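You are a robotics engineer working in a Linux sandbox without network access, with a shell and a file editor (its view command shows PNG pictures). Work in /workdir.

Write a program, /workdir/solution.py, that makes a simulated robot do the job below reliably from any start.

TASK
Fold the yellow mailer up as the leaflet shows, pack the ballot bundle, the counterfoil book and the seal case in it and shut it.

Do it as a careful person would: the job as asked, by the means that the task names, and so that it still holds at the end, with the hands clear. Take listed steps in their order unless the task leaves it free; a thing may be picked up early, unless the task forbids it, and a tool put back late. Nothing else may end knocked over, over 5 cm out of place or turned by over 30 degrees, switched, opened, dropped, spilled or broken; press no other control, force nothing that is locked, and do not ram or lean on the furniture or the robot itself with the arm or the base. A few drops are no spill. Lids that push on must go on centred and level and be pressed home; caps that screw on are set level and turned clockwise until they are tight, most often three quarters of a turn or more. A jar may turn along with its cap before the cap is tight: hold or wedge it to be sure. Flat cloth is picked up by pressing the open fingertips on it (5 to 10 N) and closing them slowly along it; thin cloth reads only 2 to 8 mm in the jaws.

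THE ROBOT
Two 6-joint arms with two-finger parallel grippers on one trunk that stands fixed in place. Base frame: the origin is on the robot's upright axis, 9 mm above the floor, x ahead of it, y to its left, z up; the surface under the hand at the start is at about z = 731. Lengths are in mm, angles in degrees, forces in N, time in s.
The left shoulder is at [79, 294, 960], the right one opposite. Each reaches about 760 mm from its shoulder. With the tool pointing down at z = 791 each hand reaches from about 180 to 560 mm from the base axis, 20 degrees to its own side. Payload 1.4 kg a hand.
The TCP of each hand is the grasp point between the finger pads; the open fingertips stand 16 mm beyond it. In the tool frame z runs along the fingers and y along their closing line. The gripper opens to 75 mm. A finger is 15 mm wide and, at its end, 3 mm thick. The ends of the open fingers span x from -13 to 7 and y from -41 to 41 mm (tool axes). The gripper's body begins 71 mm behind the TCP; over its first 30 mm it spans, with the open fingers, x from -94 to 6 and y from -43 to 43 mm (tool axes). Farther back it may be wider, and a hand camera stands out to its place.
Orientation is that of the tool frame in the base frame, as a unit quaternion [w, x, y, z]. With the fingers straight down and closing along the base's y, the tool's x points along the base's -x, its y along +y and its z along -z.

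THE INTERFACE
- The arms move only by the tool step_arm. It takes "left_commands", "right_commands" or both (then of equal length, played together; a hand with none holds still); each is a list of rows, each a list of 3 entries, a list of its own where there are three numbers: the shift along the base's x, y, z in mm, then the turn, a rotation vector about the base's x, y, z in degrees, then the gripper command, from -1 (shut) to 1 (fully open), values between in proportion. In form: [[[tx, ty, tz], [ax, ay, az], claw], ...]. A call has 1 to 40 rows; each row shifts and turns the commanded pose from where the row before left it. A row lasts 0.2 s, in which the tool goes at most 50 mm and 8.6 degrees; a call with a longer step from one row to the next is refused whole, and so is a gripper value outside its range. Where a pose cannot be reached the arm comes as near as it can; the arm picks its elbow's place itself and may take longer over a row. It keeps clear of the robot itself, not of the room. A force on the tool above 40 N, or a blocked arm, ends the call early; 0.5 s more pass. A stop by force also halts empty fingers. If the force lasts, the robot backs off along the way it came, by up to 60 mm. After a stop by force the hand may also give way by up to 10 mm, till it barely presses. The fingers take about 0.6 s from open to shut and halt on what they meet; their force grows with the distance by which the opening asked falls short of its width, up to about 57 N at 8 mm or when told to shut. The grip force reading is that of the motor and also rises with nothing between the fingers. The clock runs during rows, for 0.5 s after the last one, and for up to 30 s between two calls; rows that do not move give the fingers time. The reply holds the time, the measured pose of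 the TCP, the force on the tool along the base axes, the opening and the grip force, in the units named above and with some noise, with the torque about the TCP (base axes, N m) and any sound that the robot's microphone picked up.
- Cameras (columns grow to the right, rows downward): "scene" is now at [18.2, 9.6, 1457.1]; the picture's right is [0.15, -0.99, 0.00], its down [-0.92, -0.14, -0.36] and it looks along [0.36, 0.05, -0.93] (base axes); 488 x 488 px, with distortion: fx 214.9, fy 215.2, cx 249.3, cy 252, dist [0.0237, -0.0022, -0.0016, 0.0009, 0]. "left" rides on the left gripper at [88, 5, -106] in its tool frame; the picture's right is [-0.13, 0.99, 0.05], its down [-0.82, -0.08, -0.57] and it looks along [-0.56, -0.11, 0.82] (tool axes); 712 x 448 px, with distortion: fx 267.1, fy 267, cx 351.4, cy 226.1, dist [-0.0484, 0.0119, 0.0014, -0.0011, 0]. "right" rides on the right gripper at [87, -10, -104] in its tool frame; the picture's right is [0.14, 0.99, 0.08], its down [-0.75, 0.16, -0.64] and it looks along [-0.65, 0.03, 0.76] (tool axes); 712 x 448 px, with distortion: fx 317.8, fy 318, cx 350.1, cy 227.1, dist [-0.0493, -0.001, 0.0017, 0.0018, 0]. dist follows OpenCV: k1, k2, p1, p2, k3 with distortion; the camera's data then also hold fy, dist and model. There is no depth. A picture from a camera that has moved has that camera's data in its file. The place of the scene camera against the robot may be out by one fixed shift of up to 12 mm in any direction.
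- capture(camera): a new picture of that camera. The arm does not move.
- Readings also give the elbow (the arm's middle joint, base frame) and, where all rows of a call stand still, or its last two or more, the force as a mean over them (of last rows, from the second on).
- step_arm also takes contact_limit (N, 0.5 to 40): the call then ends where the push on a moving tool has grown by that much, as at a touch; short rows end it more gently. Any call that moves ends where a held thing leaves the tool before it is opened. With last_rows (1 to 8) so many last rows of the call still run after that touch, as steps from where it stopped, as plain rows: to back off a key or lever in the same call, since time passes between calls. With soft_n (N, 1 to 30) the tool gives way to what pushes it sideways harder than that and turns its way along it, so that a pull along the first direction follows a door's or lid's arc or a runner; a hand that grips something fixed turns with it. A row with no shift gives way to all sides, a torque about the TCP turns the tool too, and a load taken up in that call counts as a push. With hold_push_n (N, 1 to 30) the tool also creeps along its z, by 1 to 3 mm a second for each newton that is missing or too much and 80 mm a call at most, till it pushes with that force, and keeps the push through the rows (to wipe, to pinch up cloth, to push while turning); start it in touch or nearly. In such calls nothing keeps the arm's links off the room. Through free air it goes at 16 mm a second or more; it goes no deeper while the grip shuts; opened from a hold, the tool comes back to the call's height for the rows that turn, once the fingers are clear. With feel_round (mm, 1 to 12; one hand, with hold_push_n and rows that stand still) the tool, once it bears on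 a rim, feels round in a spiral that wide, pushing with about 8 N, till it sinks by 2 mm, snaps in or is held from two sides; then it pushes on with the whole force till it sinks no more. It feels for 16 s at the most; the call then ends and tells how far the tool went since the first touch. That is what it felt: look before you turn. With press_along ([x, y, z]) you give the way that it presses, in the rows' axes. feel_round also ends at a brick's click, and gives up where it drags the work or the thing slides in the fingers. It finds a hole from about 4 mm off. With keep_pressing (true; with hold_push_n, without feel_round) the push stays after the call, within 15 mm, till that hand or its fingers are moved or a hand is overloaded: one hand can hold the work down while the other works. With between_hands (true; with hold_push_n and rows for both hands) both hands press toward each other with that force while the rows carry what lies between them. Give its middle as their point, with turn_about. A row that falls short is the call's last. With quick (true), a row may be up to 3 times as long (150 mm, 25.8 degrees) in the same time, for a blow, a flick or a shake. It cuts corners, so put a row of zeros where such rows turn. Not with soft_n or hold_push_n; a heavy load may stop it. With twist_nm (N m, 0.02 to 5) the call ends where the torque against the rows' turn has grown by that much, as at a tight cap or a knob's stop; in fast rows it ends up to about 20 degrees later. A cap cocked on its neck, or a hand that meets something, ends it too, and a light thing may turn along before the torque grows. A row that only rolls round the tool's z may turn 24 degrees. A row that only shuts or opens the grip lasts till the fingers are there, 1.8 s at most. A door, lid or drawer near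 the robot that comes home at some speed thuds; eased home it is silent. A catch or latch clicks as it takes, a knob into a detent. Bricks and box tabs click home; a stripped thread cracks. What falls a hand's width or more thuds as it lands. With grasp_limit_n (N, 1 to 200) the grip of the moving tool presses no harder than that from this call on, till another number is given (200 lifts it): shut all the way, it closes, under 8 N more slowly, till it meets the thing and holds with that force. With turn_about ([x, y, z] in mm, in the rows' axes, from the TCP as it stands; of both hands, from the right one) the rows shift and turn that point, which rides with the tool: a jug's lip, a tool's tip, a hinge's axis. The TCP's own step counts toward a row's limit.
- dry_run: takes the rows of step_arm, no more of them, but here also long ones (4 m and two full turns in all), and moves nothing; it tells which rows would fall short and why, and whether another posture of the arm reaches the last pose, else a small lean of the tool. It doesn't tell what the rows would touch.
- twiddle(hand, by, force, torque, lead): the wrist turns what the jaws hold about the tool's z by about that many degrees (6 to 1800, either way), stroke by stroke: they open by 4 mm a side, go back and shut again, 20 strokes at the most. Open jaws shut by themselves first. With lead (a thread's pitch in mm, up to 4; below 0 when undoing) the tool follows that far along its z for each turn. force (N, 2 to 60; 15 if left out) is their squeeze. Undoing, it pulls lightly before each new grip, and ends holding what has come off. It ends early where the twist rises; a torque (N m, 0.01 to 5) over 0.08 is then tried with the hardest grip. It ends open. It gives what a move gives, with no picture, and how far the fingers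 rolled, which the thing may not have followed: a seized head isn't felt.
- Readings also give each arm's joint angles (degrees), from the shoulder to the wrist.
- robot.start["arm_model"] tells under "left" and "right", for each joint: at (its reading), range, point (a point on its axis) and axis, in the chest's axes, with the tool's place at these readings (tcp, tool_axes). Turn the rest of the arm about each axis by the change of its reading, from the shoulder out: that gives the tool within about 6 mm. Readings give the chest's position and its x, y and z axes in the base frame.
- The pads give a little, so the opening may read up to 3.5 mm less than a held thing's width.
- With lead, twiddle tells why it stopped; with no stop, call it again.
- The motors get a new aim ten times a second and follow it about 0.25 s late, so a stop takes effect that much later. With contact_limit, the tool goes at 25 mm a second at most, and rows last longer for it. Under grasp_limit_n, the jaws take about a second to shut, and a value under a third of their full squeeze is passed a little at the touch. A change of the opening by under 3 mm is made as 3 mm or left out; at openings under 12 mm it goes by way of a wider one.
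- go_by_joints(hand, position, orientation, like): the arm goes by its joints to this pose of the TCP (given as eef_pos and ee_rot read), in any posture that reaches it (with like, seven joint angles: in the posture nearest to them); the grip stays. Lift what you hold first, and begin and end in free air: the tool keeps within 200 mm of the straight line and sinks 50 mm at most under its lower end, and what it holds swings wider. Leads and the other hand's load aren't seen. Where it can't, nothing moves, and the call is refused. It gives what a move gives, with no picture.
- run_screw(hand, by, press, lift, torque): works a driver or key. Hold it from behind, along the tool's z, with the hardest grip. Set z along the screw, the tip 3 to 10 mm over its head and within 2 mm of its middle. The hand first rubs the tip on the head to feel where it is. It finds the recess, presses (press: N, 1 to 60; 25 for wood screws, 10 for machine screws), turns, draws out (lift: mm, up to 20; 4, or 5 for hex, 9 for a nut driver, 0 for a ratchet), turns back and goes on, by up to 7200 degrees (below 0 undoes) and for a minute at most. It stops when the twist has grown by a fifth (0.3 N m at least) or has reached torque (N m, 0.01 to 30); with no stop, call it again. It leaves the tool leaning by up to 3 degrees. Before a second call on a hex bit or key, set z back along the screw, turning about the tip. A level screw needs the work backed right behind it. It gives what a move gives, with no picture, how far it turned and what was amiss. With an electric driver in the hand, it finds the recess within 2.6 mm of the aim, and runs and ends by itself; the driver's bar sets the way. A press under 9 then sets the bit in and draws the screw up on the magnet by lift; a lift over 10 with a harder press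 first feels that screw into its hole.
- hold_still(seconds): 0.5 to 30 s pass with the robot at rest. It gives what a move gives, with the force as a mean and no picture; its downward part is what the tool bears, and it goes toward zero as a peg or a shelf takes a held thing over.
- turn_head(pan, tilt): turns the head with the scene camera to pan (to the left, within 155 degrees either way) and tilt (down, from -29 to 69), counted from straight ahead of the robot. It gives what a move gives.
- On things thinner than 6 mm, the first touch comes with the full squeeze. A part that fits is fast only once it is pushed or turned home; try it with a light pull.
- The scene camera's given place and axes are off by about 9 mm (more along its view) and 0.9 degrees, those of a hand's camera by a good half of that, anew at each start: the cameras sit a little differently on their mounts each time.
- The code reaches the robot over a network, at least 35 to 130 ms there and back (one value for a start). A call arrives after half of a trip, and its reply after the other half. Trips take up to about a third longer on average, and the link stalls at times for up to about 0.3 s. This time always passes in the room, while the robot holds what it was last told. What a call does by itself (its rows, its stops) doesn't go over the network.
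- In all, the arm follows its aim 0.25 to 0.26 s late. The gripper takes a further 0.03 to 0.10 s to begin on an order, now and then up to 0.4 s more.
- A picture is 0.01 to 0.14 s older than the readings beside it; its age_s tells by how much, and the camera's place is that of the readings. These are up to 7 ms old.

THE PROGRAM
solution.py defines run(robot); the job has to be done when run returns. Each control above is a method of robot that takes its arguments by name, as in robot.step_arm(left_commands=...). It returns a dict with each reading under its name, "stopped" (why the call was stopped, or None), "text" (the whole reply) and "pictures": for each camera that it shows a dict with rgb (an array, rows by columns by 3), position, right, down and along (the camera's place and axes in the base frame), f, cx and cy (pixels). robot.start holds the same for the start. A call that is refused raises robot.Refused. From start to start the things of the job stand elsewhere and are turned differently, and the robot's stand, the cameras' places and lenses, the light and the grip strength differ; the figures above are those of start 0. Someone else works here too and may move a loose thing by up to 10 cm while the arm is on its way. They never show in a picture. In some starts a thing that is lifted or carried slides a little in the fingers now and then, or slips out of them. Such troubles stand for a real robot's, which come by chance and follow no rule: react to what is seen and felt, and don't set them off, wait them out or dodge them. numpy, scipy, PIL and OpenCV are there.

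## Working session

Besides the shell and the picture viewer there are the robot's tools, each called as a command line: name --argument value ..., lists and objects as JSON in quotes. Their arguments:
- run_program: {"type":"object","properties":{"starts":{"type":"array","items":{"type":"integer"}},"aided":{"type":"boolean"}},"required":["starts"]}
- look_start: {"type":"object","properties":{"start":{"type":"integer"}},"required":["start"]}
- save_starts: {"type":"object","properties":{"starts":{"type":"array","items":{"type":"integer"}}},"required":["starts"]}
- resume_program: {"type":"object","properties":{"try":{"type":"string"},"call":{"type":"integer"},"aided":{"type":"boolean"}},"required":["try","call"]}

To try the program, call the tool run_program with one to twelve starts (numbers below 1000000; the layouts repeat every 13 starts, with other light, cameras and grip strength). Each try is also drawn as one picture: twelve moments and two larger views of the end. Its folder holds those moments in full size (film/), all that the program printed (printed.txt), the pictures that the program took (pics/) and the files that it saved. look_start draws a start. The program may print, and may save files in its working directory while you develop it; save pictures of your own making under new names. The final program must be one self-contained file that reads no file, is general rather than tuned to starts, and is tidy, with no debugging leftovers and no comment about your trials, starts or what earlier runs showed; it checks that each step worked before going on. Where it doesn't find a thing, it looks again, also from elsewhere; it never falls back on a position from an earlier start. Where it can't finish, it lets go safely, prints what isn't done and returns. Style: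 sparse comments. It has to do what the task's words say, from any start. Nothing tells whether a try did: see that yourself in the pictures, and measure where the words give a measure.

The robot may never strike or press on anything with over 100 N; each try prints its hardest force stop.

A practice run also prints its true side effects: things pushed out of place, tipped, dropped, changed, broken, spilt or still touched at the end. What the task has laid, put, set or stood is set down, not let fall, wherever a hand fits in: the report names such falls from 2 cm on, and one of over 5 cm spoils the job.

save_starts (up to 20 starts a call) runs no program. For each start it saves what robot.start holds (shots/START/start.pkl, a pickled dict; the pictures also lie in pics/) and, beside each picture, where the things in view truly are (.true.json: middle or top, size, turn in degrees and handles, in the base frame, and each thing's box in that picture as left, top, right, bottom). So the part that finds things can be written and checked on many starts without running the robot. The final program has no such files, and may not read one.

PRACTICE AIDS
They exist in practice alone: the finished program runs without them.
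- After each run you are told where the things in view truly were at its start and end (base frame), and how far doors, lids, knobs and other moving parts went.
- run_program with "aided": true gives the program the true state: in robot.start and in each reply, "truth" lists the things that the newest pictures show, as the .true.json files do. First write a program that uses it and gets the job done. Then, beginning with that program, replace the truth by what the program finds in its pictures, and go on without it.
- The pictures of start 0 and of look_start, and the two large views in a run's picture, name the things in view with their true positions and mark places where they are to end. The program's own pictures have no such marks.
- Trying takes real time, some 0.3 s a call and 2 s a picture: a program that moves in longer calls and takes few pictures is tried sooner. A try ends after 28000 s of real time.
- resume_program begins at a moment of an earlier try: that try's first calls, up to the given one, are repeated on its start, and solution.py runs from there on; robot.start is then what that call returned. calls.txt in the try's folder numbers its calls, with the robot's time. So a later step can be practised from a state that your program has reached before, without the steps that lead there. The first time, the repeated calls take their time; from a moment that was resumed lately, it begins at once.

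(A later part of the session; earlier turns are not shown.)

```bash
cd /workdir && cat src/kin.py src/card.py src/cam.py src/eyes.py
```

```text
"""Folds the yellow mailer, packs the three election items into it and shuts it."""
import re

import cv2
import numpy as np
from scipy import ndimage
from scipy.spatial.transform import Rotation

SIDE = {"left": 1, "right": -1}
DOWN = np.diag([-1.0, 1.0, -1.0])
LIMITS = np.array([[-148, 173], [-88, 118], [2, 175], [-88, 88], [2, 178], [-118, 118]], float)
Q_REF = np.array([0, 0, 90, 90, 90, 0.0])
JOINT_AT = np.array([[60, 300, 919], [80, 300, 960], [80, 300, 1224],
                     [325, 300, 1284], [325, 300, 1210], [325, 300, 1210]], float)
JOINT_AXIS = np.array([[0, 0, -1], [0, 1, 0], [0, 1, 0], [0, 1, 0], [1, 0, 0], [0, 0, 1]], float)
TCP_REF = np.array([281, 300, 1043.7])
TRUNK_EDGE = np.array([163, 0, 850.0])


def vec(*a):
    return np.array(a, float)


def norm(v):
    return np.linalg.norm(v, axis=-1)


def unit(v):
    return np.asarray(v, float) / np.maximum(norm(v), 1e-9)[..., None]


def dot(a, b):
    return np.sum(a * b, -1)


def lookup(x, *rows):
    """Interpolates in a table whose first column is x."""
    rows = np.array(rows, float)
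    return [np.interp(x, rows[:, 0], column) for column in rows.T[1:]]


def rot(v):
    return cv2.Rodrigues(np.radians(np.asarray(v, float)))[0]


def rotvec(R):
    return Rotation.from_matrix(R).as_rotvec(degrees=True)


def rx(a):
    return rot([a, 0, 0])


def ry(a):
    return rot([0, a, 0])


def rz(a):
    return rot([0, 0, a])


def sin(a):
    return np.sin(np.radians(a))


def cos(a):
    return np.cos(np.radians(a))


def atan(y, x):
    return np.degrees(np.arctan2(y, x))


def wrap(a):
    return (a + 180) % 360 - 180


def pose(p=(0, 0, 0), R=None):
    T = np.eye(4)
    T[:3, 3] = p
    if R is not None:
        T[:3, :3] = R
    return T


def heading(T):
    return atan(T[1, 0], T[0, 0])


def inv(T):
    return pose(-T[:3, :3].T @ T[:3, 3], T[:3, :3].T)


def apply(T, pts):
    return np.asarray(pts, float) @ T[:3, :3].T + T[:3, 3]


def about(point, turn):
    R = rot(turn)
    return pose(np.asarray(point, float) - R @ point, R)


def mirrored(T, side=-1):
    M = np.diag([1.0, side, 1.0, 1.0])
    return M @ T @ M


def blend(A, B, s):
    return pose(A[:3, 3] + s * (B[:3, 3] - A[:3, 3]), rot(s * rotvec(B[:3, :3] @ A[:3, :3].T)) @ A[:3, :3])


def twist(A, B):
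    """The small move from pose A to pose B, as a shift and a turn about the origin."""
    D = B @ inv(A)
    return np.r_[D[:3, 3], D[2, 1], D[0, 2], D[1, 0]]


def reading(reply, hand):
    w, x, y, z = reply[hand + "_ee_rot"]
    return pose(reply[hand + "_eef_pos"], Rotation.from_quat([x, y, z, w]).as_matrix())


def links(q):
    frames, T = [], np.eye(4)
    for at, axis, a in zip(JOINT_AT, JOINT_AXIS, q - Q_REF):
        T = T @ about(at, axis * a)
        frames.append(T)
    return frames


def forward(q, side):
    return mirrored(links(q)[-1] @ pose(TCP_REF, DOWN), side)


def inverse(T, side):
    """Joint angles for a tool pose, and how many degrees they keep from their ends."""
    T = mirrored(T, side)
    w = apply(T, [-44, 0, -166.3]) - [60, 300, 960]
    turn = atan(w[1], w[0])
    M = rz(-turn) @ T[:3, :3] @ DOWN
    pitch, swing, roll = atan(M[0, 2], M[2, 2]), atan(-M[1, 2], np.hypot(M[1, 0], M[1, 1])), atan(M[1, 0], M[1, 1])
    r, z = np.hypot(w[0], w[1]) - 20 + 74 * sin(pitch), w[2] + 74 * cos(pitch)
    fore, span = np.hypot(245, 60), np.hypot(r, z)
    bend = np.degrees(np.arccos(np.clip((span ** 2 - 264 ** 2 - fore ** 2) / (2 * 264 * fore), -1, 1)))
    q2 = atan(r, z) - atan(fore * sin(bend), 264 + fore * cos(bend))
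    q3 = bend + atan(60, 245)
    q = vec(-turn, q2, q3, pitch + 180 - q2 - q3, 90 + swing, roll)
    return q, min(np.min(q - LIMITS[:, 0]), np.min(LIMITS[:, 1] - q), 264 + fore - span)


def jacobian(q, side, point):
    """Millimetres that a point of the hand goes for each radian of each joint."""
    flip = vec(1, side, 1)
    return np.array([np.cross(T[:3, :3] @ axis, point * flip - apply(T, at)) * flip
                     for T, at, axis in zip(links(q), JOINT_AT, JOINT_AXIS)]).T


def bulk(q, side, opening):
    """Balls (centre, radius) that fill the gripper, and those that fill the rest of the arm."""
    gripper = [(x, y, -85, 33) for x in (-20, -70) for y in (-25, 25)]
    for z, out, radius, xs in ((12, 2, 6, (0,)), (3, 4, 7, (1, -9)), (-7, 6, 9, (0, -14)), (-19, 8, 11, (-2, -16, -30)),
                               (-35, 11, 15, (-4, -26, -48)), (-56, 14, 22, (-8, -44, -80))):
        gripper += [(x, s * (opening / 2 + out), z, radius) for x in xs for s in (1, -1)]
    wrist = [(-44, 0, z, 38) for z in range(-240, -100, 30)] + [(-90, 0, -166, 42), (95, 0, -118, 30)]
    balls = np.array(gripper + wrist + [(x, 0, -117, 15) for x in (10, 30, 50, 70)], float)
    balls[:, :3] = apply(forward(q, side), balls[:, :3])
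    joints = [apply(T, at) * [1, side, 1] for T, at in zip(links(q), JOINT_AT)]
    arm = [(*p, 68) for a, b in zip(joints[1:3], joints[2:4]) for p in np.linspace(a, b, 7)]
    return balls[:len(gripper)], np.vstack([balls[len(gripper):], arm])


def blank():
    """The mailer's panels: parent, point and axis of the crease, and outline when flat.

    The box frame lies in the middle of the bottom, with x toward the lid and y to the left."""
    def whole(half):
        return half + [(u, -v) for u, v in half[::-1]]

    panels = {"bottom": (None, None, None, whole([(-66.5, 108.3), (66.5, 108.3)]))}
    for name, parent, u, half in (
            ("front", "bottom", -66.5, [(-128.6, 3), (-132, 8), (-139.1, 10.5), (-139.1, 105), (-66.5, 105)]),
            ("back", "bottom", 66.5, [(66.5, 105), (139.3, 105)]),
            ("lid", "back", 139.3, [(139.3, 96.7), (268.7, 96.7)]),
            ("tuck", "lid", 268.7, [(268.7, 92.5), (318, 92), (330, 85), (335.4, 73)])):
        panels[name] = (parent, vec(u, 0, 0), vec(0, -np.sign(u), 0), whole(half))
    ear = [(69.5, 105), (71, 167), (121.3, 167), (134.7, 142), (137.2, 105)]
    for hand, side in SIDE.items():
        for name, parent, outline in (
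                ("front ear", "front", [(-u, v) for u, v in ear[::-1]]),
                ("back ear", "back", ear),
                ("outer", "bottom", [(-67.9, 108.3), (-67.9, 181.3), (67.9, 181.3), (67.9, 108.3)]),
                ("top", hand + " outer", [(-65, 181.3), (-63.8, 188.2), (63.8, 188.2), (65, 181.3)]),
                ("inner", hand + " top", [(-63.8, 188.2), (-60.8, 258.7), (60.8, 258.7), (63.8, 188.2)]),
                ("wing", "lid", [(142, 96.7), (145.2, 113), (154.8, 128), (167.5, 140.5), (181.3, 151),
                                 (196.5, 160.7), (239.7, 160.7), (262.3, 96.7)])):
            panels[f"{hand} {name}"] = (parent, vec(0, side * outline[0][1], 0), vec(side, 0, 0),
                                        [(u, side * v) for u, v in outline[::side]])
    return {k: (p, at, axis, np.c_[outline, np.zeros(len(outline))]) for k, (p, at, axis, outline) in panels.items()}


PANELS = blank()
NAMES = list(PANELS)
CREASES = NAMES[1:]


def hangs_on(name, crease):
    return name == crease or (name is not None and hangs_on(PANELS[name][0], crease))


def panel_map():
    """The flat blank as a picture of panel numbers, one pixel to the millimetre."""
    cells = np.full((700, 700), 255, np.uint8)
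    for number, (*_, outline) in enumerate(PANELS.values()):
        cv2.fillPoly(cells, [np.round(outline[:, :2] + 350).astype(np.int32)], number)
    return cells


def rim_points():
    """Rows of panel number, place, outward direction and whether the point lies on a crease."""
    rows = []
    for number, (*_, outline) in enumerate(PANELS.values()):
        turning = np.sign(cv2.contourArea(outline[:, :2].astype(np.float32), True))
        for a, b in zip(outline, np.roll(outline, -1, 0)):
            out, count = turning * unit(np.cross(b - a, [0, 0, 1])), int(norm(b - a) / 5)
            for k in range(count if count > 1 else 0):
                p = a + (b - a) * (k + 0.5) / count
                crease = any(NAMES[number] in (name, parent) and norm(np.cross(p - at, axis)) < 0.1
                             for name, (parent, at, axis, _) in PANELS.items() if parent)
                if not (abs(p[1]) > 258 and 18 < abs(p[0]) < 50):
                    rows.append((number, *p, *out, crease))
    return np.array(rows)


CARRIES = np.array([[hangs_on(name, crease) for name in NAMES] for crease in CREASES])
PANEL_MAP = panel_map()
RIM = rim_points()


def folded(frame, angles):
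    """Where each panel is, as the move that takes it there from the flat blank."""
    places = {"bottom": frame}
    for name, (parent, at, axis, _) in PANELS.items():
        if parent:
            places[name] = places[parent] @ about(at, axis * angles[name])
    return np.array(list(places.values()))


def cast(places, eye, rays):
    """How far along each ray each panel is met."""
    back = np.linalg.inv(places)
    start, way = back[:, :3, :3] @ eye + back[:, :3, 3], rays @ back[:, :3, :3].transpose(0, 2, 1)
    far = -start[:, 2:] / (way[..., 2] + 1e-9)
    cell = np.clip(start[:, None, :2] + far[..., None] * way[..., :2] + 350.5, 0, 699).astype(int)
    hit = (PANEL_MAP[cell[..., 1], cell[..., 0]] == np.arange(len(places))[:, None]) & (far > 0)
    return np.where(hit, far, np.inf)


def yellowness(rgb):
    return (rgb[..., 1] - rgb[..., 2]) / (rgb[..., 1] + rgb[..., 2] + 20)


class View:
    """A picture with its lens, its place and the parts of the robot that stand in it."""

    def __init__(self, camera, picture, reply):
        self.camera = camera
        self.rgb = cv2.GaussianBlur(np.asarray(picture["rgb"], np.float32), (0, 0), 0.7)
        self.f = vec(picture["f"], picture.get("fy", picture["f"]))
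        self.centre = vec(picture["cx"], picture["cy"])
        self.dist = np.array(picture.get("dist", np.zeros(5)), float)
        u, _, vt = np.linalg.svd(np.array([picture["right"], picture["down"], picture["along"]], float).T)
        self.mount = pose(picture["position"], u @ vt)
        self.joints = {hand: inverse(reading(reply, hand), side)[0] for hand, side in SIDE.items()}
        self.opening = {hand: reply[hand + "_opening"] for hand in SIDE}
        self.play = np.zeros(6)
        if camera in SIDE:
            self.mount = inv(reading(reply, camera)) @ self.mount

    def on_mount(self, errors):
        return pose(errors[6:9]) @ self.mount @ pose(R=rot(errors[9:12]))

    def placed(self, errors):
        """The camera's pose, given six joint offsets, the shift and turn of its mount and the shoulder's shift."""
        if self.camera not in SIDE:
            return self.on_mount(errors)
        tool = forward(self.joints[self.camera] + errors[:6] + self.play, SIDE[self.camera])
        return pose(errors[12:]) @ tool @ self.on_mount(errors)

    def settle(self, errors):
        self.T = self.placed(errors[self.camera])
        self.eye = self.T[:3, 3]
        parts = []
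        for hand, side in SIDE.items():
            own = hand == self.camera
            gripper, arm = bulk(self.joints[hand] + errors[hand][:6] + own * self.play, side, self.opening[hand])
            parts.append(np.vstack([gripper] if own else [gripper, arm]) + [*errors[hand][12:], 0])
        self.balls = np.vstack(parts)

    def project(self, points, T=None):
        p = apply(inv(self.T if T is None else T), points)
        z = np.maximum(p[..., 2], 1.0)
        x, y = p[..., 0] / z, p[..., 1] / z
        r = np.minimum(x * x + y * y, 3.5)
        k1, k2, p1, p2, k3 = self.dist
        return np.stack([x * k + 2 * p1 * x * y + p2 * (r + 2 * x * x),
                         y * k + p1 * (r + 2 * y * y) + 2 * p2 * x * y], -1) * self.f + self.centre

    def sample(self, pixels):
        return cv2.remap(self.rgb, pixels.astype(np.float32), None, cv2.INTER_LINEAR, borderMode=cv2.BORDER_REPLICATE)

    def sees(self, points):
        """Which points are in the picture and not behind the robot."""
        pixels, centres, radii = self.project(points), self.balls[:, :3] - self.eye, self.balls[:, 3] + 3
        along = unit(points - self.eye) @ centres.T
        hidden = (dot(centres, centres) - along ** 2 < radii ** 2) & (along > 0)
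        hidden &= along - radii < norm(points - self.eye)[..., None]
        past_trunk = np.cross(points - self.eye, TRUNK_EDGE - self.eye)[..., 1] > 0
        return ((pixels > 3) & (pixels < vec(*self.rgb.shape[1::-1]) - 4)).all(-1) & ~hidden.any(-1) & (
            past_trunk | (self.eye[0] > TRUNK_EDGE[0]))


class Edges:
    """The edges of the mailer that a view should show, and how strongly it shows an edge beside each."""

    def __init__(self, view, places, reach, panels=None):
        rim = RIM if panels is None else RIM[panels[RIM[:, 0].astype(int)]]
        panel, crease = rim[:, 0].astype(int), rim[:, 7] > 0
        R, each = places[panel, :3, :3], np.arange(len(rim))
        point, out, face = dot(R, rim[:, None, 1:4]) + places[panel, :3, 3], dot(R, rim[:, None, 4:7]), R[..., 2]
        normal = unit(np.cross(np.cross(out, face), point - view.eye))
        normal *= np.where(dot(normal, out) < 0, -1, 1)[:, None]
        within = cast(places, view.eye, point - 1.5 * out - view.eye)
        within[panel, each] = np.inf
        point += normal * 1.5 * np.where(crease, 1, abs(dot(normal, face)))[:, None]
        pixel = view.project(point)
        step = view.project(point + normal) - pixel
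        scale = np.maximum(norm(step), 1e-3)
        beyond = cast(places, view.eye, point + normal * (2 + 1.5 / scale)[:, None] - view.eye)
        free, gap = np.isinf(beyond.min(0)), (beyond.min(0) - 1) * norm(point - view.eye)
        behind = places[beyond.argmin(0)]
        level = (abs(dot(behind[:, :3, 2], face)) > 0.97) & (abs(dot(behind[:, :3, 2], point - behind[:, :3, 3])) < 4)
        keep = (within.min(0) > 0.998) & (free | ~level & (crease | (gap > -3))) & view.sees(point)
        self.panel, self.point, self.normal, self.free, self.scale = (a[keep] for a in (panel, point, normal, free, scale))
        self.length = np.minimum(norm(np.cross(np.cross(out, face), unit(point - view.eye)))[keep] * self.scale * 2, 1)
        self.offset = self.strength = np.zeros(0)
        if keep.any():
            self.search(view, pixel[keep], unit(step[keep]), np.clip(reach * self.scale, 1.5, 50))

    def search(self, view, pixel, way, reach):
        offsets = np.arange(-np.ceil(reach.max()) - 2.5, np.ceil(reach.max()) + 2.6, 0.5)
        rgb = view.sample(pixel[:, None] + way[:, None] * offsets[:, None])
        inner, outer, offsets, each = rgb[:, :-8], rgb[:, 8:], offsets[4:-4], np.arange(len(pixel))
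        contrast = norm(rgb[:, 2:-6] - rgb[:, 6:-2]) / (np.maximum(norm(inner), norm(outer)) + 20)
        drop = yellowness(inner) - yellowness(outer) * np.minimum((norm(outer) + 20) / (norm(inner) + 20), 1)
        gate = np.where(self.free[:, None], drop - 0.02, yellowness(outer) - 0.17)
        gate = np.clip(np.minimum(gate, yellowness(inner) - 0.2) / 0.06, 0, 1)
        strength = gate * contrast / (contrast + np.where(self.free, 0.08, 0.06)[:, None])
        peak = (contrast[:, 1:-1] >= contrast[:, :-2]) & (contrast[:, 1:-1] >= contrast[:, 2:])
        near = np.exp(-0.5 * (offsets[1:-1] / reach[:, None]) ** 2) * (abs(offsets[1:-1]) <= reach[:, None])
        merit = strength[:, 1:-1] * near * peak
        k = merit.argmax(1) + 1
        a, b, c = (contrast[each, k + i] for i in (-1, 0, 1))
        self.offset = (offsets[k] + np.clip(0.25 * (a - c) / np.minimum(a - 2 * b + c, -1e-6), -0.5, 0.5)) / self.scale
        self.strength = merit.max(1)


CAMERAS = ("left", "right", "scene")
PLAY = vec(0.15, 0.1, 0.1, 0.12, 0.12, 0.12)
APEX = vec(6, 39.5, 16.5)
CELL = 4.0
GRID = np.stack(np.meshgrid(np.arange(40, 1000, CELL), np.arange(-760, 761, CELL), indexing="ij"), -1)


def cell_of(points):
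    return np.round((np.asarray(points)[..., :2] - GRID[0, 0]) / CELL).astype(np.int32)


def cover(polygons):
    """The cells of the table's grid that lie under these polygons."""
    cells = np.zeros(GRID.shape[:2], np.uint8)
    for polygon in polygons:
        cv2.fillPoly(cells, [np.ascontiguousarray(cell_of(polygon)[:, ::-1])], 1)
    return cells > 0


def shadow(frame, angles, eye=vec(0, 0, 1e6)):
    """The cells of the table that the mailer hides from an eye."""
    corners = [apply(T, panel[3]) for T, panel in zip(folded(frame, angles), PANELS.values())]
    return cover([eye + (c - eye) * (frame[2, 3] - eye[2]) / (c[:, 2:] - eye[2]) for c in corners])


class Tracker:
    """Fits the mailer's pose and folds to pictures, and with them the errors of arms and cameras."""

    def __init__(self, table):
        self.errors = {camera: np.zeros(15) for camera in CAMERAS}
        self.frame = pose([400, 0, table + 1.5])
        self.fold = dict.fromkeys(CREASES, 0.0)
        hand = np.r_[np.repeat([0.45, 2, 4.5, 0.35], 3), 8, 3, 2]
        self.known = np.diag(1 / np.r_[hand, hand, np.repeat([1, 1, 9, 0.6, 1], 3), 15] ** 2)

    def nudge(self, views, step):
        for i, camera in enumerate(CAMERAS):
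            self.errors[camera] = self.errors[camera] + step[15 * i:15 * i + 15]
        self.frame = pose(self.frame[:3, 3] + step[[46, 47, 45]], rz(heading(self.frame) + step[48]))
        self.fold = {name: self.fold[name] + change for name, change in zip(CREASES, step[49:])}
        for i, view in enumerate(views):
            view.play = view.play + step[65 + 6 * i:71 + 6 * i]
            view.settle(self.errors)

    def fit(self, views, reaches, loose=(), learn=False, panels=None):
        """Least squares over 45 camera errors, the height, place and heading, 16 creases and each view's play."""
        slack = [30 if name in loose else 3 if abs(self.fold[name]) > 6 else 0.7 for name in CREASES]
        prior = np.diag(1 / np.r_[np.full(46, 1e-3), 50, 50, 20, slack, np.tile(PLAY, len(views))] ** 2)
        if learn:
            prior[:46, :46] = self.known
        moved = np.concatenate([np.zeros(65)] + [view.play for view in views])
        for reach in reaches:
            normal, right = prior.copy(), -prior @ moved
            places = folded(self.frame, self.fold)
            axes = [(self.frame[:3, 3], vec(0, 0, 1))]
            axes += [(apply(T, at), T[:3, :3] @ axis) for T, (_, at, axis, _) in list(zip(places, PANELS.values()))[1:]]
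            turns = np.radians([np.r_[np.cross(at, axis), axis] for at, axis in axes]).T
            for i, view in enumerate(views):
                edges, first = Edges(view, places, reach, panels), 15 * CAMERAS.index(view.camera)
                lever = np.c_[edges.normal, np.cross(edges.point, edges.normal)]
                shifts = [twist(view.T, view.placed(self.errors[view.camera] + e)) for e in np.eye(15) * 1e-3]
                J = np.zeros((len(lever), len(prior)))
                J[:, first:first + 15] = -1e3 * lever @ np.transpose(shifts)
                J[:, 65 + 6 * i:71 + 6 * i] = J[:, first:first + 6]
                J[:, [46, 47, 45]] = edges.normal
                J[:, 48:65] = lever @ turns
                J[:, 49:65] *= CARRIES[:, edges.panel].T
                noise = np.sqrt(0.6 + (0.3 / edges.scale) ** 2 + (reach / 8) ** 2)
                weight = edges.length * edges.strength ** 2 * np.where(edges.free, 1, 0.5 if reach < 9 else 0)
                weight /= (2.5 * noise) ** 2 + edges.offset ** 2
                normal += J.T @ (J * weight[:, None])
                right += J.T @ (weight * edges.offset)
            step = np.linalg.solve(normal, right)
            moved += step
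            self.nudge(views, step)
        spread = np.linalg.inv(normal)
        self.doubt = dict(zip(CREASES, np.sqrt(np.diag(spread)[49:])))
        if learn:
            self.known = np.linalg.inv(spread[:46, :46])

    def fit_fingertips(self, views):
        """Ties a hand camera to its open fingertips, the apexes of what stays dark in all of its views."""
        view, light = views[0], np.max([v.rgb[..., :2].mean(-1) for v in views], 0).astype(np.uint8)
        for side in (1, -1):
            errors, first, tip = self.errors[view.camera], 15 * CAMERAS.index(view.camera), APEX * [1, side, 1]
            guess, *beside = [view.project(tip, view.on_mount(errors + e)) for e in np.eye(16, 15, -1) * 1e-3]
            patch = cv2.resize(cv2.getRectSubPix(light, (41, 41), guess), None, fx=4, fy=4)
            blobs = ndimage.label(patch < cv2.threshold(patch, 0, 1, cv2.THRESH_OTSU)[0])[0]
            rows, columns = np.nonzero(np.isin(blobs, blobs[-1]) & (blobs > 0))
            if len(rows) < 200:
                continue
            miss = vec(columns[rows < rows.min() + 6].mean() + 0.5, rows.min()) / 4 - 20.5
            if norm(miss) < 12:
                J = np.zeros((2, 46))
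                J[:, first:first + 15] = 1e3 * (beside - guess).T
                self.known += J.T @ J / 0.25
                self.nudge([], np.r_[np.linalg.solve(self.known, J.T @ miss / 0.25), np.zeros(19)])

    def agreement(self, view):
        """The share of the mailer's outline that the view shows where it should be."""
        edges = Edges(view, folded(self.frame, self.fold), 3)
        length = edges.length * edges.free
        return (length @ (edges.strength > 0.3) + 2) / (length.sum() + 3)

    def support(self, views, crease, **angles):
        """How well the views bear out the edges of all that hangs on a crease."""
        places, total = folded(self.frame, {**self.fold, **angles}), 0.0
        for view in views:
            edges = Edges(view, places, 3, CARRIES[CREASES.index(crease)])
            total += edges.length @ (edges.strength - 0.3)
        return total

    def follow(self, views, creases=()):
        """Updates the pose, measures these creases anew and tells how well the result fits."""
        steady = ~CARRIES[[CREASES.index(crease) for crease in creases]].any(0)
        self.fit(views, (25, 15, 8, 5), panels=steady)
        for crease in creases:
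            self.fold[crease] = max(np.arange(-21, 126, 3.0), key=lambda a: self.support(views, crease, **{crease: a}))
        self.fit(views, (10, 6, 4, 3, 3), creases)
        return np.mean([self.agreement(view) for view in views])

    def search(self, view):
        """Finds the mailer anywhere on the table, folded as it was last seen."""
        points = np.dstack([GRID, np.full(GRID.shape[:2], self.frame[2, 3])])
        rgb = view.sample(view.project(points))
        yellow = np.clip(np.minimum(rgb[..., 0], rgb[..., 1]) - rgb[..., 2], 0, None)
        best = -np.inf
        for turn in range(-180, 180, 5):
            frame = pose([*np.clip(self.frame[:2, 3], [400, -300], [600, 300]), self.frame[2, 3]], rz(turn))
            shape = shadow(frame, self.fold, view.eye).astype(np.float32)
            shape -= cv2.GaussianBlur(shape, (0, 0), 6)
            row, column = cell_of(frame[:3, 3]).tolist()
            match = cv2.filter2D(yellow, -1, shape / norm(shape.ravel()), anchor=(column, row),
                                 borderType=cv2.BORDER_CONSTANT)
            if match.max() > best:
                best, found = match.max(), pose(points.reshape(-1, 3)[match.argmax()], rz(turn))
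        self.frame = found
```

```bash
cd /workdir && cat src/items.py src/pack.py src/dev.py; cat tmp/ed.py; cat fake.py
```

```text
ITEMS = {"ballot bundle": vec(90, 54), "counterfoil book": vec(90, 46), "seal case": vec(75, 48)}


def from_above(view, height):
    """The logarithm of a view's colours on the table's grid, and the cells that it sees."""
    points = np.dstack([GRID, np.full(GRID.shape[:2], height)])
    ahead = (points - view.eye) @ view.T[:3, 2] > 20
    return np.log(view.sample(view.project(points)) + 12), view.sees(points) & ahead


def distance(cells):
    return CELL * ndimage.distance_transform_edt(~cells) if cells.any() else np.full(cells.shape, 1e3)


def hull(cells):
    return cover([cv2.convexHull(GRID[cells].astype(np.float32))[:, 0]] if cells.any() else [])


def map_table(view, frame, angles):
    """The cells of the table top, and those of large pale things on it, such as the leaflet."""
    colour, seen = from_above(view, frame[2, 3])
    colour, mailer = cv2.GaussianBlur(colour, (0, 0), 1.2), distance(shadow(frame, angles))
    around = seen & (abs(mailer - 40) < 20) & (GRID[..., 0] > frame[0, 3])
    tint = colour - np.median(colour[around], 0)
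    even = seen & (norm(np.dstack(np.gradient(colour, axis=(0, 1)))) < 0.04)
    even &= (np.ptp(tint, axis=-1) < 0.16) & (abs(tint.mean(-1) + 0.15) < 0.5)
    patches = ndimage.label(ndimage.binary_opening(ndimage.median_filter(even, 3), iterations=3))[0]
    top = hull(np.isin(patches, patches[around]) & (patches > 0))
    pale = (tint[..., 2] > 0.3) & (tint[..., 1] > 0.2) & (mailer > 10) & (distance(top) < 100)
    patches, count = ndimage.label(pale & (GRID[..., 0] > 450))
    large = [hull(top & (patches == k)) for k in range(1, count + 1) if (top & (patches == k)).sum() > 1000]
    return top, np.any(large + [top & False], 0)


def find_item(view, name, table, where):
    """The pose of the patch that has an item's size and colour, and how clearly it stands out."""
    colour, seen = from_above(view, table + 12)
    where = where & seen
    if not where.any():
        return None, 0
    window = ndimage.find_objects((distance(where) < 70).astype(int))[0]
    colour, where = colour[window], where[window]
    red, green, blue = np.moveaxis(colour - np.median(colour[where], 0), -1, 0)
    odd = np.tanh(np.maximum(np.maximum(2.5 * (red - green), blue - 0.2) if name == "seal case" else blue, 0))
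    scores = []
    for turn in range(0, 180, 15):
        u, v = np.moveaxis((GRID[:35, :35] - GRID[17, 17]) @ rz(turn)[:2, :2], -1, 0)
        ends, sides = abs(u) - ITEMS[name][0] / 2, abs(v) - ITEMS[name][1] / 2
        out = np.maximum(ends, sides)
        masks = [out < -4] + [(abs(out - 11) < 5) & (edge > 0) & (s * along > 0)
                              for edge, along in ((ends, u), (sides, v)) for s in (1, -1)]
        inside, *beside = [cv2.filter2D(odd, -1, mask / mask.sum()) for mask in masks]
        red, green, blue = np.moveaxis(cv2.filter2D(colour, -1, (out < -8) / (out < -8).sum()), -1, 0)
        pink, reddish = red - 1.5 * green + 0.5 * blue - 0.14, red - green - 0.46
        fits = {"ballot bundle": np.minimum(pink, -reddish), "counterfoil book": -pink, "seal case": reddish}[name]
        scores.append((inside - (np.max(beside, 0) + np.mean(beside, 0)) / 2) * np.clip(0.6 + fits / 0.1, 0, 1))
    score = np.max(scores, 0) * where
    return trace_item(view, ITEMS[name], [*GRID[window].reshape(-1, 2)[score.argmax()], table]), score.max()


def trace_item(view, size, near):
    """The pose near a place at which an item's edges run best along those in the view."""
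    patch = np.stack(np.meshgrid(np.arange(-80, 81.0), np.arange(-60, 61.0), 16, indexing="ij"), -1)[:, :, 0]
    best = -1
    for turn in range(0, 180, 3):
        T, score = pose(near, rz(turn)), 0
        eye = apply(inv(T), view.eye)
        picture = cv2.GaussianBlur(view.sample(view.project(apply(T, patch))) ** 0.5, (0, 0), 1.5)
        for axis, window in enumerate([(int(size[1]), 1), (1, int(size[0]))]):
            strength = (1 + axis) * norm(cv2.blur(np.gradient(picture, axis=axis), window)) ** 0.5
            for s in (1, -1):
                flank = max(s * eye[axis] - size[axis] / 2, 0) * 16 / eye[2]
                score += sum(np.roll(strength, -s * round(size[axis] / 2 + extra), axis) for extra in (0, flank))
        score -= score.max() * (norm(patch[..., :2]) / 30) ** 4
        if score.max() > best:
            best, found = score.max(), T @ pose(patch.reshape(-1, 3)[score.argmax()] * [1, 1, 0])
    return found


SHOULDER = {hand: vec(60, 300 * side) for hand, side in SIDE.items()}
PACKING_LEAN = 30


def ease(hand, *aims):
    """How far these aims keep from the joints' ends and from the robot's trunk."""
    margins = []
    for step in aims:
        q, margin = step.joints(hand)
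        x, _, z, radius = np.vstack(bulk(q, SIDE[hand], step.grip))[:-14].T
        margins += [margin, np.min(np.hypot(np.maximum(x - 152, 0), np.maximum(abs(z - 825) - 25, 0)) - radius)]
    return min(margins)


def standing(frame, angles):
    """Points on the edges of all that stands up from the table."""
    places = folded(frame, angles)[RIM[:, 0].astype(int)]
    points = dot(places[:, :3, :3], RIM[:, None, 1:4]) + places[:, :3, 3]
    return points[points[:, 2] > frame[2, 3] + 8]


def room(hand, step, points):
    balls = np.vstack(bulk(step.joints(hand)[0], SIDE[hand], step.grip))[:-14]
    return np.min(norm(points[:, None] - balls[:, :3]) - balls[:, 3], initial=100)


def footprint(name, place):
    return apply(place, vec([1, 1, 0], [1, 0, 0], [1, -1, 0], [0, -1, 0], [-1, -1, 0], [-1, 0, 0], [-1, 1, 0],
                            [0, 1, 0]) * [*ITEMS[name] / 2, 0])


def values_at(cells, points):
    return cells[tuple(np.clip(cell_of(points), 0, np.array(cells.shape) - 1).T)]


def grasp_at(place, lean, grip=75):
    return aim([-3, 0, 5], 0, lean, 0, grip).within(place)


def best_grasp(place, obstacles, leans=(PACKING_LEAN,), grip=75):
    """Hand, item pose as that hand takes it, and lean of a grasp across an item's width."""
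    for lean in leans:
        for hand in sorted(SIDE, key=lambda h: -SIDE[h] * place[1, 3]):
            options = []
            for turned in (place, place @ pose(R=rz(180))):
                path = [grasp_at(turned, lean, grip).but([0, 0, z]) for z in (0, 50, 100)]
                options.append((min(ease(hand, *path), *(room(hand, step, obstacles) + 5 for step in path)), turned))
            margin, turned = max(options, key=lambda option: option[0])
            if margin > 7:
                return hand, turned, lean
    return None


class Packer(Worker):
    """Handles the three items."""

    def __init__(self, robot):
        super().__init__(robot)
        self.items, self.packed = {}, []
        self.top = self.leaflet = self.swept = self.elbowroom = self.scene = None

    @property
    def table(self):
        return self.box.frame[2, 3] - 1.5

    def obstacles(self):
        return standing(self.box.frame, self.box.fold)

    def spot(self, view, name, within=2000):
        """Looks for an item in one view, up to some distance from where it was last."""
        where = (distance(self.top) < 10) & (distance(self.leaflet) > 20)
        if name in self.items:
            where &= norm(GRID - self.items[name][:2, 3]) < within
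        place, clarity = find_item(view, name, self.table, where)
        if clarity < 0.3 or view.sees(footprint(name, place) + [0, 0, 16]).mean() < (0.6 if view.camera in SIDE else 1):
            return False
        self.items[name] = place
        return True

    def locate(self, name):
        if self.spot(self.scene, name, 160):
            return
        for outlook in (ASIDE, aim([380, 330, 960], 0, 15), aim([330, 170, 960], 0, 10, 60)):
            self.go(BOTH, outlook, frame=ROOM, rest=1)
            if any(self.spot(self.capture(camera)[0], name) for camera in CAMERAS[::-1]):
                return
        raise Trouble(f"the {name} is not to be seen")

    def travel(self, hand, *aims, **options):
        """Takes a hand to the first aim by way of a point beside the mailer, and on through the others."""
        start = self.arms.aim[hand]
        a, b = ((step.tip - self.box.frame[:3, 3] - [50, 0, 0]) * [1, SIDE[hand], 1] for step in (start, aims[0]))
        if a[0] * b[0] < 0 and self.box.fold["back"] > 45:
            share = a[0] / (a[0] - b[0])
            outward = max(300 - a[1] - share * (b[1] - a[1]), 0) * SIDE[hand]
            aims = start.toward(aims[0], share).but([0, outward, 0]), *aims
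        self.arms.move({hand: aims}, **options)

    def drag(self, name):
        """Draws an item that cannot be grasped by its nearer end toward easy reach."""
        place = self.items[name]
        hand = "left" if place[1, 3] > self.box.frame[1, 3] else "right"
        goal = vec(470, 340 * SIDE[hand], self.table + 16)
        start = min(apply(place, [[18, 0, 16], [-18, 0, 16]]), key=lambda end: norm(end - goal))
        way = unit(goal - start) * min(norm(goal - start), 80)
        push = max((aim(start, tilt, lean) for tilt in (0, 20) for lean in (-10, 5, 20, 35, 50)),
                   key=lambda a: min(ease(hand, a, a.but(way), a.but([0, 0, 60])), room(hand, a, self.obstacles()), 20))
        self.travel(hand, push.but([0, 0, 90]), push.but([0, 0, 12]))
        self.arms.move({hand: [push.but(force=[0, 0, -4]), push.but(way, force=unit(way) * 2 - [0, 0, 4])]}, mm=6)
        self.arms.move({hand: [push.but(way), push.but(way + [0, 0, 90])]})
        self.travel(hand, HOME.of(hand))

    def pick(self, name, hand, place, lean):
        """Lifts an item after a last look at it from close by."""
        for _ in range(3):
            grasp = grasp_at(place, lean)
            self.travel(hand, grasp.but([0, 0, 110]), grasp.but([0, 0, 55]), rest=1)
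            if not self.spot(self.capture(hand)[0], name, 130):
                raise Trouble(f"the {name} is not under the hand")
            seen = max((self.items[name] @ pose(R=rz(turn)) for turn in (0, 180)), key=lambda T: T[:3, 0] @ place[:3, 0])
            moved, place = inv(place) @ seen, seen
            if norm(moved[:3, 3]) < 25 and abs(heading(moved)) < 12:
                break
            if best_grasp(place, self.obstacles(), [lean]) is None or ease(hand, grasp_at(place, lean)) < 7:
                raise Trouble(f"the {name} has moved")
        grasp = grasp_at(place, lean)
        self.arms.move({hand: [grasp.but([0, 0, 30])]}, mm=12, rest=1)
        grasp = grasp.but((grasp.tip - self.arms.at(hand)[:3, 3]) * [0.7, 0.7, 0])
        self.arms.move({hand: [grasp.but([0, 0, 20]), grasp]}, mm=8)
        self.arms.move({hand: [grasp.but(grip=0)]}, rest=5, grasp_limit_n=18)
        self.check_held(name, hand)
        self.arms.move({hand: [grasp.but([0, 0, 100], 0)]}, mm=20)
        self.check_held(name, hand)

    def check_held(self, name, hand):
        if abs(self.arms.opening(hand) - ITEMS[name][1]) > 4:
            raise Trouble(f"the {name} is not in the hand")

    def put(self, name, hand, place, lean):
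        grasp, free = grasp_at(place, lean, 0), ITEMS[name][1] + 6
        self.arms.move({hand: [grasp.but([0, 0, 35])]}, mm=20, rest=1)
        self.check_held(name, hand)
        grasp = grasp.but((grasp.tip - self.arms.at(hand)[:3, 3]) * [0.7, 0.7, 0])
        self.arms.move({hand: [grasp.but([0, 0, -1])]}, mm=8, rest=1)
        self.arms.move({hand: [grasp.but([0, 0, -1], free)]}, rest=3)
        self.arms.move({hand: [grasp.but([0, 0, z], free) for z in (8, 16, 25, 100)]})
        self.items[name] = place

    def handy(self, name, leans=(PACKING_LEAN, 15, 0, 42, -15)):
        """A grasp for an item, which is dragged to where there is one."""
        for _ in range(4):
            self.locate(name)
            grasp = best_grasp(self.items[name], self.obstacles(), leans)
            if grasp:
                return grasp
            self.drag(name)
            self.survey()
        raise Trouble(f"the {name} cannot be grasped")

    def parking(self, name, hand, lean, obstacles):
        """A place on the bare table, out of the way of the work, from which an item can be packed."""
        others = cover([footprint(other, place) for other, place in self.items.items() if other != name])
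        free = (distance(others) > 28) & (distance(self.leaflet) > 40) & (distance(~self.top) > 6)
        free &= distance(self.swept | shadow(self.box.frame, self.box.fold)) > 15
        places = [pose([*p, self.table], rz(atan(*(p - SHOULDER[hand])[::-1]))) for p in GRID[::3, ::3][free[::3, ::3]]]
        places = [place for place in places if values_at(free, footprint(name, place)).all()]
        crowding = distance(distance(self.elbowroom) > 10) + np.maximum(30 - distance(~self.top), 0) / 3

        def cost(place):
            return norm(place[:3, 3] - self.items[name][:3, 3]) + 30 * values_at(crowding, footprint(name, place)).max()

        for place in sorted(places, key=cost):
            paths = [grasp_at(place, a).but([0, 0, z]) for a in (lean, PACKING_LEAN) for z in (0, 100)]
            if all(ease(hand, step) > 12 and room(hand, step, obstacles) > 15 for step in paths):
                return place
        raise Trouble(f"there is no room for the {name}")

    def park(self, name, obstacles):
        hand, place, lean = self.handy(name)
        goal = self.parking(name, hand, lean, obstacles)
        self.pick(name, hand, place, lean)
        self.travel(hand, grasp_at(goal, lean, 0).but([0, 0, 50]), mm=20)
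        self.put(name, hand, goal, lean)
        self.travel(hand, HOME.of(hand))

    def pack(self, name):
        """The first two items go to either side, and the last between them."""
        hand, place, lean = self.handy(name)
        if lean != PACKING_LEAN:
            return self.park(name, self.obstacles())
        if len(self.packed) == 2:
            self.spread(hand)
        v = 0 if len(self.packed) == 2 else 38 * SIDE[hand]
        if len(self.packed) == 1:
            v = -38 * np.sign((inv(self.box.frame) @ self.items[self.packed[0]])[1, 3])
        self.pick(name, hand, place, lean)
        over = grasp_at(pose([-20, v * SIDE[hand], 105]), lean, 0)
        self.travel(hand, over.but([0, 250, 0]).of(hand).within(self.box.frame), mm=20, rest=1)
        self.check_held(name, hand)
        self.glance(OTHER[hand])
        self.go(hand, over.but([0, 60, 0]), over.but([15, 0, -5]), mm=20)
        self.put(name, hand, self.box.frame @ pose([8, v, 1.5]), lean)
        self.go(hand, over, rest=1)
        view = self.capture(hand)[0]
        self.go(hand, HOME)
        if self.spot(view, name, 25):
            self.packed.append(name)

    def spread(self, hand):
        middle = aim([5, 0, 7], 0, PACKING_LEAN)
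        self.go(hand, middle.but([-25, 0, 110]), middle.but([0, 0, 50]))
        self.go(hand, middle, mm=8)
        self.go(hand, *[middle.but(grip=grip) for grip in range(15, 56, 5)], rest=1)
        self.go(hand, middle.but(grip=50), middle.but([0, 0, 50], 50), middle.but([-25, 0, 110]), HOME)


# ---- development only ----
import pickle, time, sys, glob, copy, traceback, inspect, hashlib
np.set_printoptions(precision=1, suppress=True, linewidth=200)
_out = []
def say(*a): _out.append(" ".join(f'{x:.1f}' if isinstance(x, float) else str(x) for x in a))
def print(*a): say('!!', *a)
def I(v): return '[' + ' '.join(str(int(round(x))) for x in v) + ']'
TN={'front':'front wall','back':'back wall','lid':'lid','tuck':'tuck flap'}
for _h in SIDE: TN.update({f'{_h} {a}':f'{_h} {b}' for a,b in(('front ear','front ear'),('back ear','back ear'),('outer','outer wall'),('top','wall top'),('inner','inner wall'),('wing','lid wing'))})
def short(n): return n if n in('lid','tuck') else ''.join(w[0] for w in n.split())
class Spy:
    def __init__(s, robot):
        s.robot, s.start, s.Refused = robot, robot.start, robot.Refused
        s.log = []; s.last = robot.start; s.truth = {}; s.base = 0; s.note('start', {}, robot.start); s.told = {}
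    def note(s, name, kw, r):
        if 'left_eef_pos' in r: s.last = {k: v for k, v in r.items() if k not in ('pictures', 'truth')}
        s.now = {t['name'].replace('yellow mailer ', ''): t for t in r.get('truth', [])}; s.truth.update(s.now)
        s.log.append(dict(call=name, kw=kw, reply=r, last=s.last, n=s.base + len(s.log)))
        extra = [l for l in r['text'].split('\n') if l and not l.startswith(('t:', 'left_', 'right_', 'chest', 'head pan', 'left joints allow', 'right joints allow', 'stops so', 'taken'))]
        if extra and name != 'start': say('  >>', s.n, extra)
    @property
    def n(s): return s.base + len(s.log) - 1
    def __getattr__(s, name):
        def f(**kw):
            r = getattr(s.robot, name)(**kw); s.note(name, kw, r); return r
        return f
    def save(s):
        pickle.dump(s.log, open('log.pkl', 'wb')); open('out.txt', 'w').write('\n'.join(_out) + '\n')
STOP = 99; ONCE = False; SPLIT = 0
class Quit(Exception): pass
def state(job):
    d = {k: v for k, v in vars(job).items() if k not in ('robot', 'box', 'arms', 'scene') and not callable(v)}
    a = job.arms
    return copy.deepcopy(dict(job=d, box={k: v for k, v in vars(job.box).items() if not callable(v)}, scene=job.scene and vars(job.scene), trend=a.trend, command=a.command, aim={h: (x.T, x.grip, x.force) for h, x in a.aim.items()}))
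def restore(job, m):
    vars(job).update(m['job']); vars(job.box).update(m['box']); job.scene = View.__new__(View); vars(job.scene).update(m['scene'])
    a = job.arms; a.trend, a.command, a.aim = m['trend'], m['command'], {h: Aim(*x) for h, x in m['aim'].items()}
def run(robot):
    spy = Spy(robot); job = Job(spy); job.gauge = np.eye(4); first = 0; marks = []; t0 = time.time()
    def true_frame():
        m = spy.truth.get('yellow mailer')
        return m and pose(m['centre'], rz(m['yaw'] + 90))
    def box():
        if 'yellow mailer' not in spy.now: return ''
        D = inv(job.box.frame) @ job.gauge @ true_frame(); t = spy.now['yellow mailer']['tilt']
        return f"box{I([*D[:2, 3], heading(D)])}" + (f't{t}' if t > 1 else '')
    def angles():
        o = []
        for k, n in TN.items():
            if n in spy.now and abs(spy.now[n]['now'] - spy.told.get(k, 0)) > 2.5: spy.told[k] = spy.now[n]['now']; o.append(f'{short(k)}={spy.told[k]:.0f}')
        return ' '.join(o)
    move0 = job.arms.move
    def move(paths, **kw):
        f = next(f for f in inspect.stack(0)[1:] if f.function not in ('go', 'braced', 'travel', 'step', 'move'))
        n = len(next(iter(paths.values())))
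        if f.function in (SPLIT or ()) and n > 1:
            for i in range(n): move({h: p[i:i + 1] for h, p in paths.items()}, **dict(kw, rest=kw.get('rest', 0) * (i == n - 1)))
            return
        try: move0(paths, **kw)
        finally:
            R = job.box.frame[:3, :3]
            spy.log[-1].update(aim={h: (a.T, a.grip, a.force) for h, a in job.arms.aim.items()}, at={h: job.arms.at(h) for h in SIDE}, B=job.box.frame, fn=f.function, hands=list(paths))
            say(' ', spy.n, f.function, *[f"{h[0]}{I(job.here(h).tip)}e{I(job.miss(h))}F{I(spy.last[h + '_ft_force'] @ R * [1, SIDE[h], 1])}g{job.arms.opening(h):.0f}" for h in paths], box(), angles())
    job.arms.move = move
    follow0 = job.box.follow
    def follow(views, creases=(), *a, **k):
        before = copy.deepcopy(dict(frame=job.box.frame, fold=job.box.fold, errors=job.box.errors, creases=creases, nv=len(views)))
        q = follow0(views, creases, *a, **k); spy.log[-1].setdefault('follow', []).append(dict(before, truth=dict(spy.truth), gauge=job.gauge))
        now = {}
        for e in spy.log[-len(views):]: now.update({t['name'].replace('yellow mailer ', ''): t for t in e['reply'].get('truth', [])})
        spy.now = now; F = job.box.frame
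        say(' *', spy.n, f'see {q:.2f}', I([*F[:2, 3], heading(F)]), box(), *[f"{short(k)}={job.box.fold[k]:.0f}/{now.get(n, {}).get('now', np.nan):.0f}" for k, n in TN.items() if k in creases or n in now and abs(now[n]['now'] - job.box.fold[k]) > 4])
        return q
    job.box.follow = follow
    spot0 = job.spot
    def spot(view, name, *a, **k):
        r = spot0(view, name, *a, **k); t = spy.truth.get(name); P = job.items.get(name)
        D = inv(job.gauge @ pose(t['centre'], rz(t['yaw']))) @ P if t and P is not None else np.eye(4)
        say(' *', spy.n, 'spot', view.camera, name, r, P is not None and I([*P[:2, 3], heading(P)]), 'err', I([*D[:2, 3], wrap(2 * heading(D)) / 2]))
        return r
    job.spot = spot
    if robot.start['t'] > 0:
        for f in sorted(glob.glob('/workdir/runs/*/marks.pkl'))[::-1]:
            hit = [m for m in pickle.load(open(f, 'rb')) if abs(m['t'] - robot.start['t']) < 1.5 and 'pos' in m and norm(vec(*m['pos']) - [*robot.start['left_eef_pos'], *robot.start['right_eef_pos']]) < 1.5]
            if hit: break
        m = hit[0]; restore(job, m); first = m['next']; spy.base = m['call']; spy.truth = dict(m['truth'], **spy.truth)
    if ONCE:
        attempt0 = job.attempt
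        def attempt(what, *a, **k):
            if what.startswith(('fold', 'latch')): k['tries'] = ONCE
            return attempt0(what, *a, **k)
        job.attempt = attempt
    try:
        for i, (what, step) in list(enumerate(job.steps()))[first:STOP]:
            say('--', i, what); step()
            if i in (0, 3) and true_frame() is not None: job.gauge = job.box.frame @ inv(true_frame()); say('gauge', I(job.box.frame[:3, 3] - true_frame()[:3, 3]), job.box.errors['left'], job.box.errors['right'])
            job.arms.reply = spy.hold_still(seconds=0.5)
            marks.append(dict(state(job), t=spy.last['t'], pos=[*spy.last['left_eef_pos'], *spy.last['right_eef_pos']], next=i + 1, call=spy.n, truth=dict(spy.truth)))
            say('==', i, 'call', spy.n, f"t={spy.last['t']:.0f}")
        say('DONE')
    except Trouble as e:
        say('FAILED', i, what, e)
    except Exception:
        say('FAILED', traceback.format_exc())
    finally:
        spy.told = {}; spy.now = spy.truth; say('END', angles(), 'wall', round(time.time() - t0))
        if 'FAKE' not in globals(): spy.save(); pickle.dump(marks, open('marks.pkl', 'wb'))
def sub(f,a,b,n=1):
    f=f if '/' in f or '.' in f else f'src/{f}.py'
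    s=open(f).read();assert s.count(a)==n,(f,a,s.count(a));open(f,'w').write(s.replace(a,b))
# offline check of solution.py: reach, self-collision and table clearance with an ideal robot
import sys,pickle,numpy as np
from scipy.spatial import cKDTree
exec(open('solution.py').read())
def edges(lo,hi,n=7):
    P=[];c=np.array([lo,hi],float)
    for ax in range(3):
        for i in(0,1):
            for j in(0,1):
                p=np.zeros((n,3));p[:,ax]=np.linspace(c[0,ax],c[1,ax],n);p[:,(ax+1)%3]=c[i,(ax+1)%3];p[:,(ax+2)%3]=c[j,(ax+2)%3];P.append(p)
    return np.vstack(P)
def cloud(p):
    bx0,bx1,by,bz0,bz1,fy,fx,fz,cx0,cx1,cy,cz0,cz1,mr,mz,ty=p
    P=[edges([bx0,-by,bz0],[bx1,by,bz1]),edges([cx0,-cy,cz0],[cx1,cy,cz1],4),edges([-44-mr,-mr,-101],[-44+mr,mr,mz]),np.linspace([0,0,-110],[88,0,-110],6)]
    for s in(1,-1): P+=[np.linspace([3,s*ty,16],[6,s*fy,fz],8),np.linspace([-7,s*ty,16],[fx,s*fy,fz],8),np.linspace([6,s*fy,fz],[fx,s*fy,fz],6)]
    return np.vstack(P)
CL=cloud([-104,6,54,-63,-117,76,-95,-59,63,104,22,-99,-138,28,-225,45]);TREE=cKDTree(CL)
REAL=np.vstack([edges([-94,-45,-71],[6,45,-101]),edges([65,-22,-90],[105,22,-130])])
def plate(T):
    P=apply(T,CL);dx=P[:,0]-152;dz=np.maximum(800-P[:,2],P[:,2]-850)
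    return (np.hypot(np.maximum(dx,0),np.maximum(dz,0))+np.minimum(np.maximum(dx,dz),0)).min()
def hands(A,B): return TREE.query(apply(inv(A)@B,CL))[0].min()-5

exec(open('tmp/clear.py').read())
import builtins,inspect
class Rob:
    Refused=ValueError;start=pickle.load(open('shots/0/start.pkl','rb'))
def check(y0,only=None,dx=0,card=False,yaw=None):
    job=Job(Rob());A=job.arms;out={};st=dict(busy=(),name='')
    job.station=lambda x:pose([x+dx,y0,741.5],rz(y0/15 if yaw is None else yaw))
    def slide(x): job.box.frame=job.station(x);job.go(BOTH,HOME)
    job.slide=slide;job.glance=lambda *a,**k:0;job.survey=lambda *a,**k:job.go(BOTH,HOME);job.miss=lambda h:vec(0,0,6)*(job.here(h).tip[2]<-5)
    A.opening=lambda h:9 if abs(job.here(h).tip[1])>90 else 3
    def move(paths,mm=30,deg=6,rest=0,**k):
        f=next(f for f in inspect.stack(0)[1:] if f.function not in('go','braced','travel','step'));S=A.rows(paths,mm,deg,0);W={};A.clicks=2
        def note(k,v,lim):
            if v<lim: W[k]=min(W.get(k,99),round(v))
        for i in range(1,len(next(iter(S.values())))):
            for h in S:
                a=A.aim[h]=S[h][i];T=a.T@pose(-TIP);q,m=a.joints(h);j=np.minimum(q-LIMITS[:,0],LIMITS[:,1]-q)
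                note(h[0]+(f' q{j.argmin()+1}' if j.min()<=m else ' reach'),m,6);note(h[0]+' plate',plate(T),25);note(h[0]+' table',apply(T,REAL)[:,2].min()-740,5)
                if card:
                    for c,d in clearance(inv(job.box.frame)@a.T,a.grip,job.box.fold,[n for n in NAMES if any(hangs_on(n,b) for b in st['busy'])],6).items():
                        flat=abs(folded(np.eye(4),job.box.fold)[NAMES.index(c.split('/')[1])][2,2])>.999
                        if not((flat or A.aim[h].grip==0 and ('front' in c or 'outer' in c or 'inner' in c)) and c.startswith(('tip','finger'))): note(h[0]+' '+c,d,6)
            note('hands',hands(*[a.T@pose(-TIP) for a in A.aim.values()]),25)
            B=[bulk(a.joints(h)[0],SIDE[h],a.grip)[1] for h,a in A.aim.items()]
            note('arms',(norm(B[0][:,None,:3]-B[1][:,:3])-B[0][:,None,3]-B[1][:,3]).min()+20,10)
        if W and f.function!='slide':
            o=out.setdefault(st['name']+'/'+f.function+f':{f.lineno-f.frame.f_code.co_firstlineno}',{})
            for k,v in W.items(): o[k]=min(o.get(k,99),v)
    A.move=move;A.at=lambda h:A.aim[h].T
    ears=lambda h,a:{h+' back ear':a,h+' front ear':a};side=lambda h:{h+' '+k:90 for k in('outer','top','inner','back ear','front ear')}
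    for name,args,after,extra in (('lift_wing',(),{'left wing':21},{}),('crease_front',(),{'front':21,'back':0},{}),('raise_front',(),{'front':83},{}),('crease_back',(),{'back':29},{}),('raise_back',(),{'back':82},{}),
        ('fold_ears',('right',),ears('right',93),{}),('fold_ears',('left',),ears('left',93),{}),('first_side',(),side('left'),dict(front=90,back=90)),('second_side',(),side('right'),{}),('spread',('left',),{},{}),
        ('fold_wing',('left',),{'left wing':93},{}),('fold_wing',('right',),{'right wing':93},{}),('crease_tuck',(),{'tuck':41},{}),('shut',(),{'lid':90},{})):
        st.update(name=name+''.join(a[0] for a in args),busy=list(after))
        if name=='spread': slide(410)
        if not only or name in only: getattr(job,name)(*args);job.go(BOTH,HOME)
        job.box.fold.update(after,**extra)
    for k,v in out.items(): builtins.print(y0,k,v)
if __name__=='__main__': exec(sys.argv[1])
```

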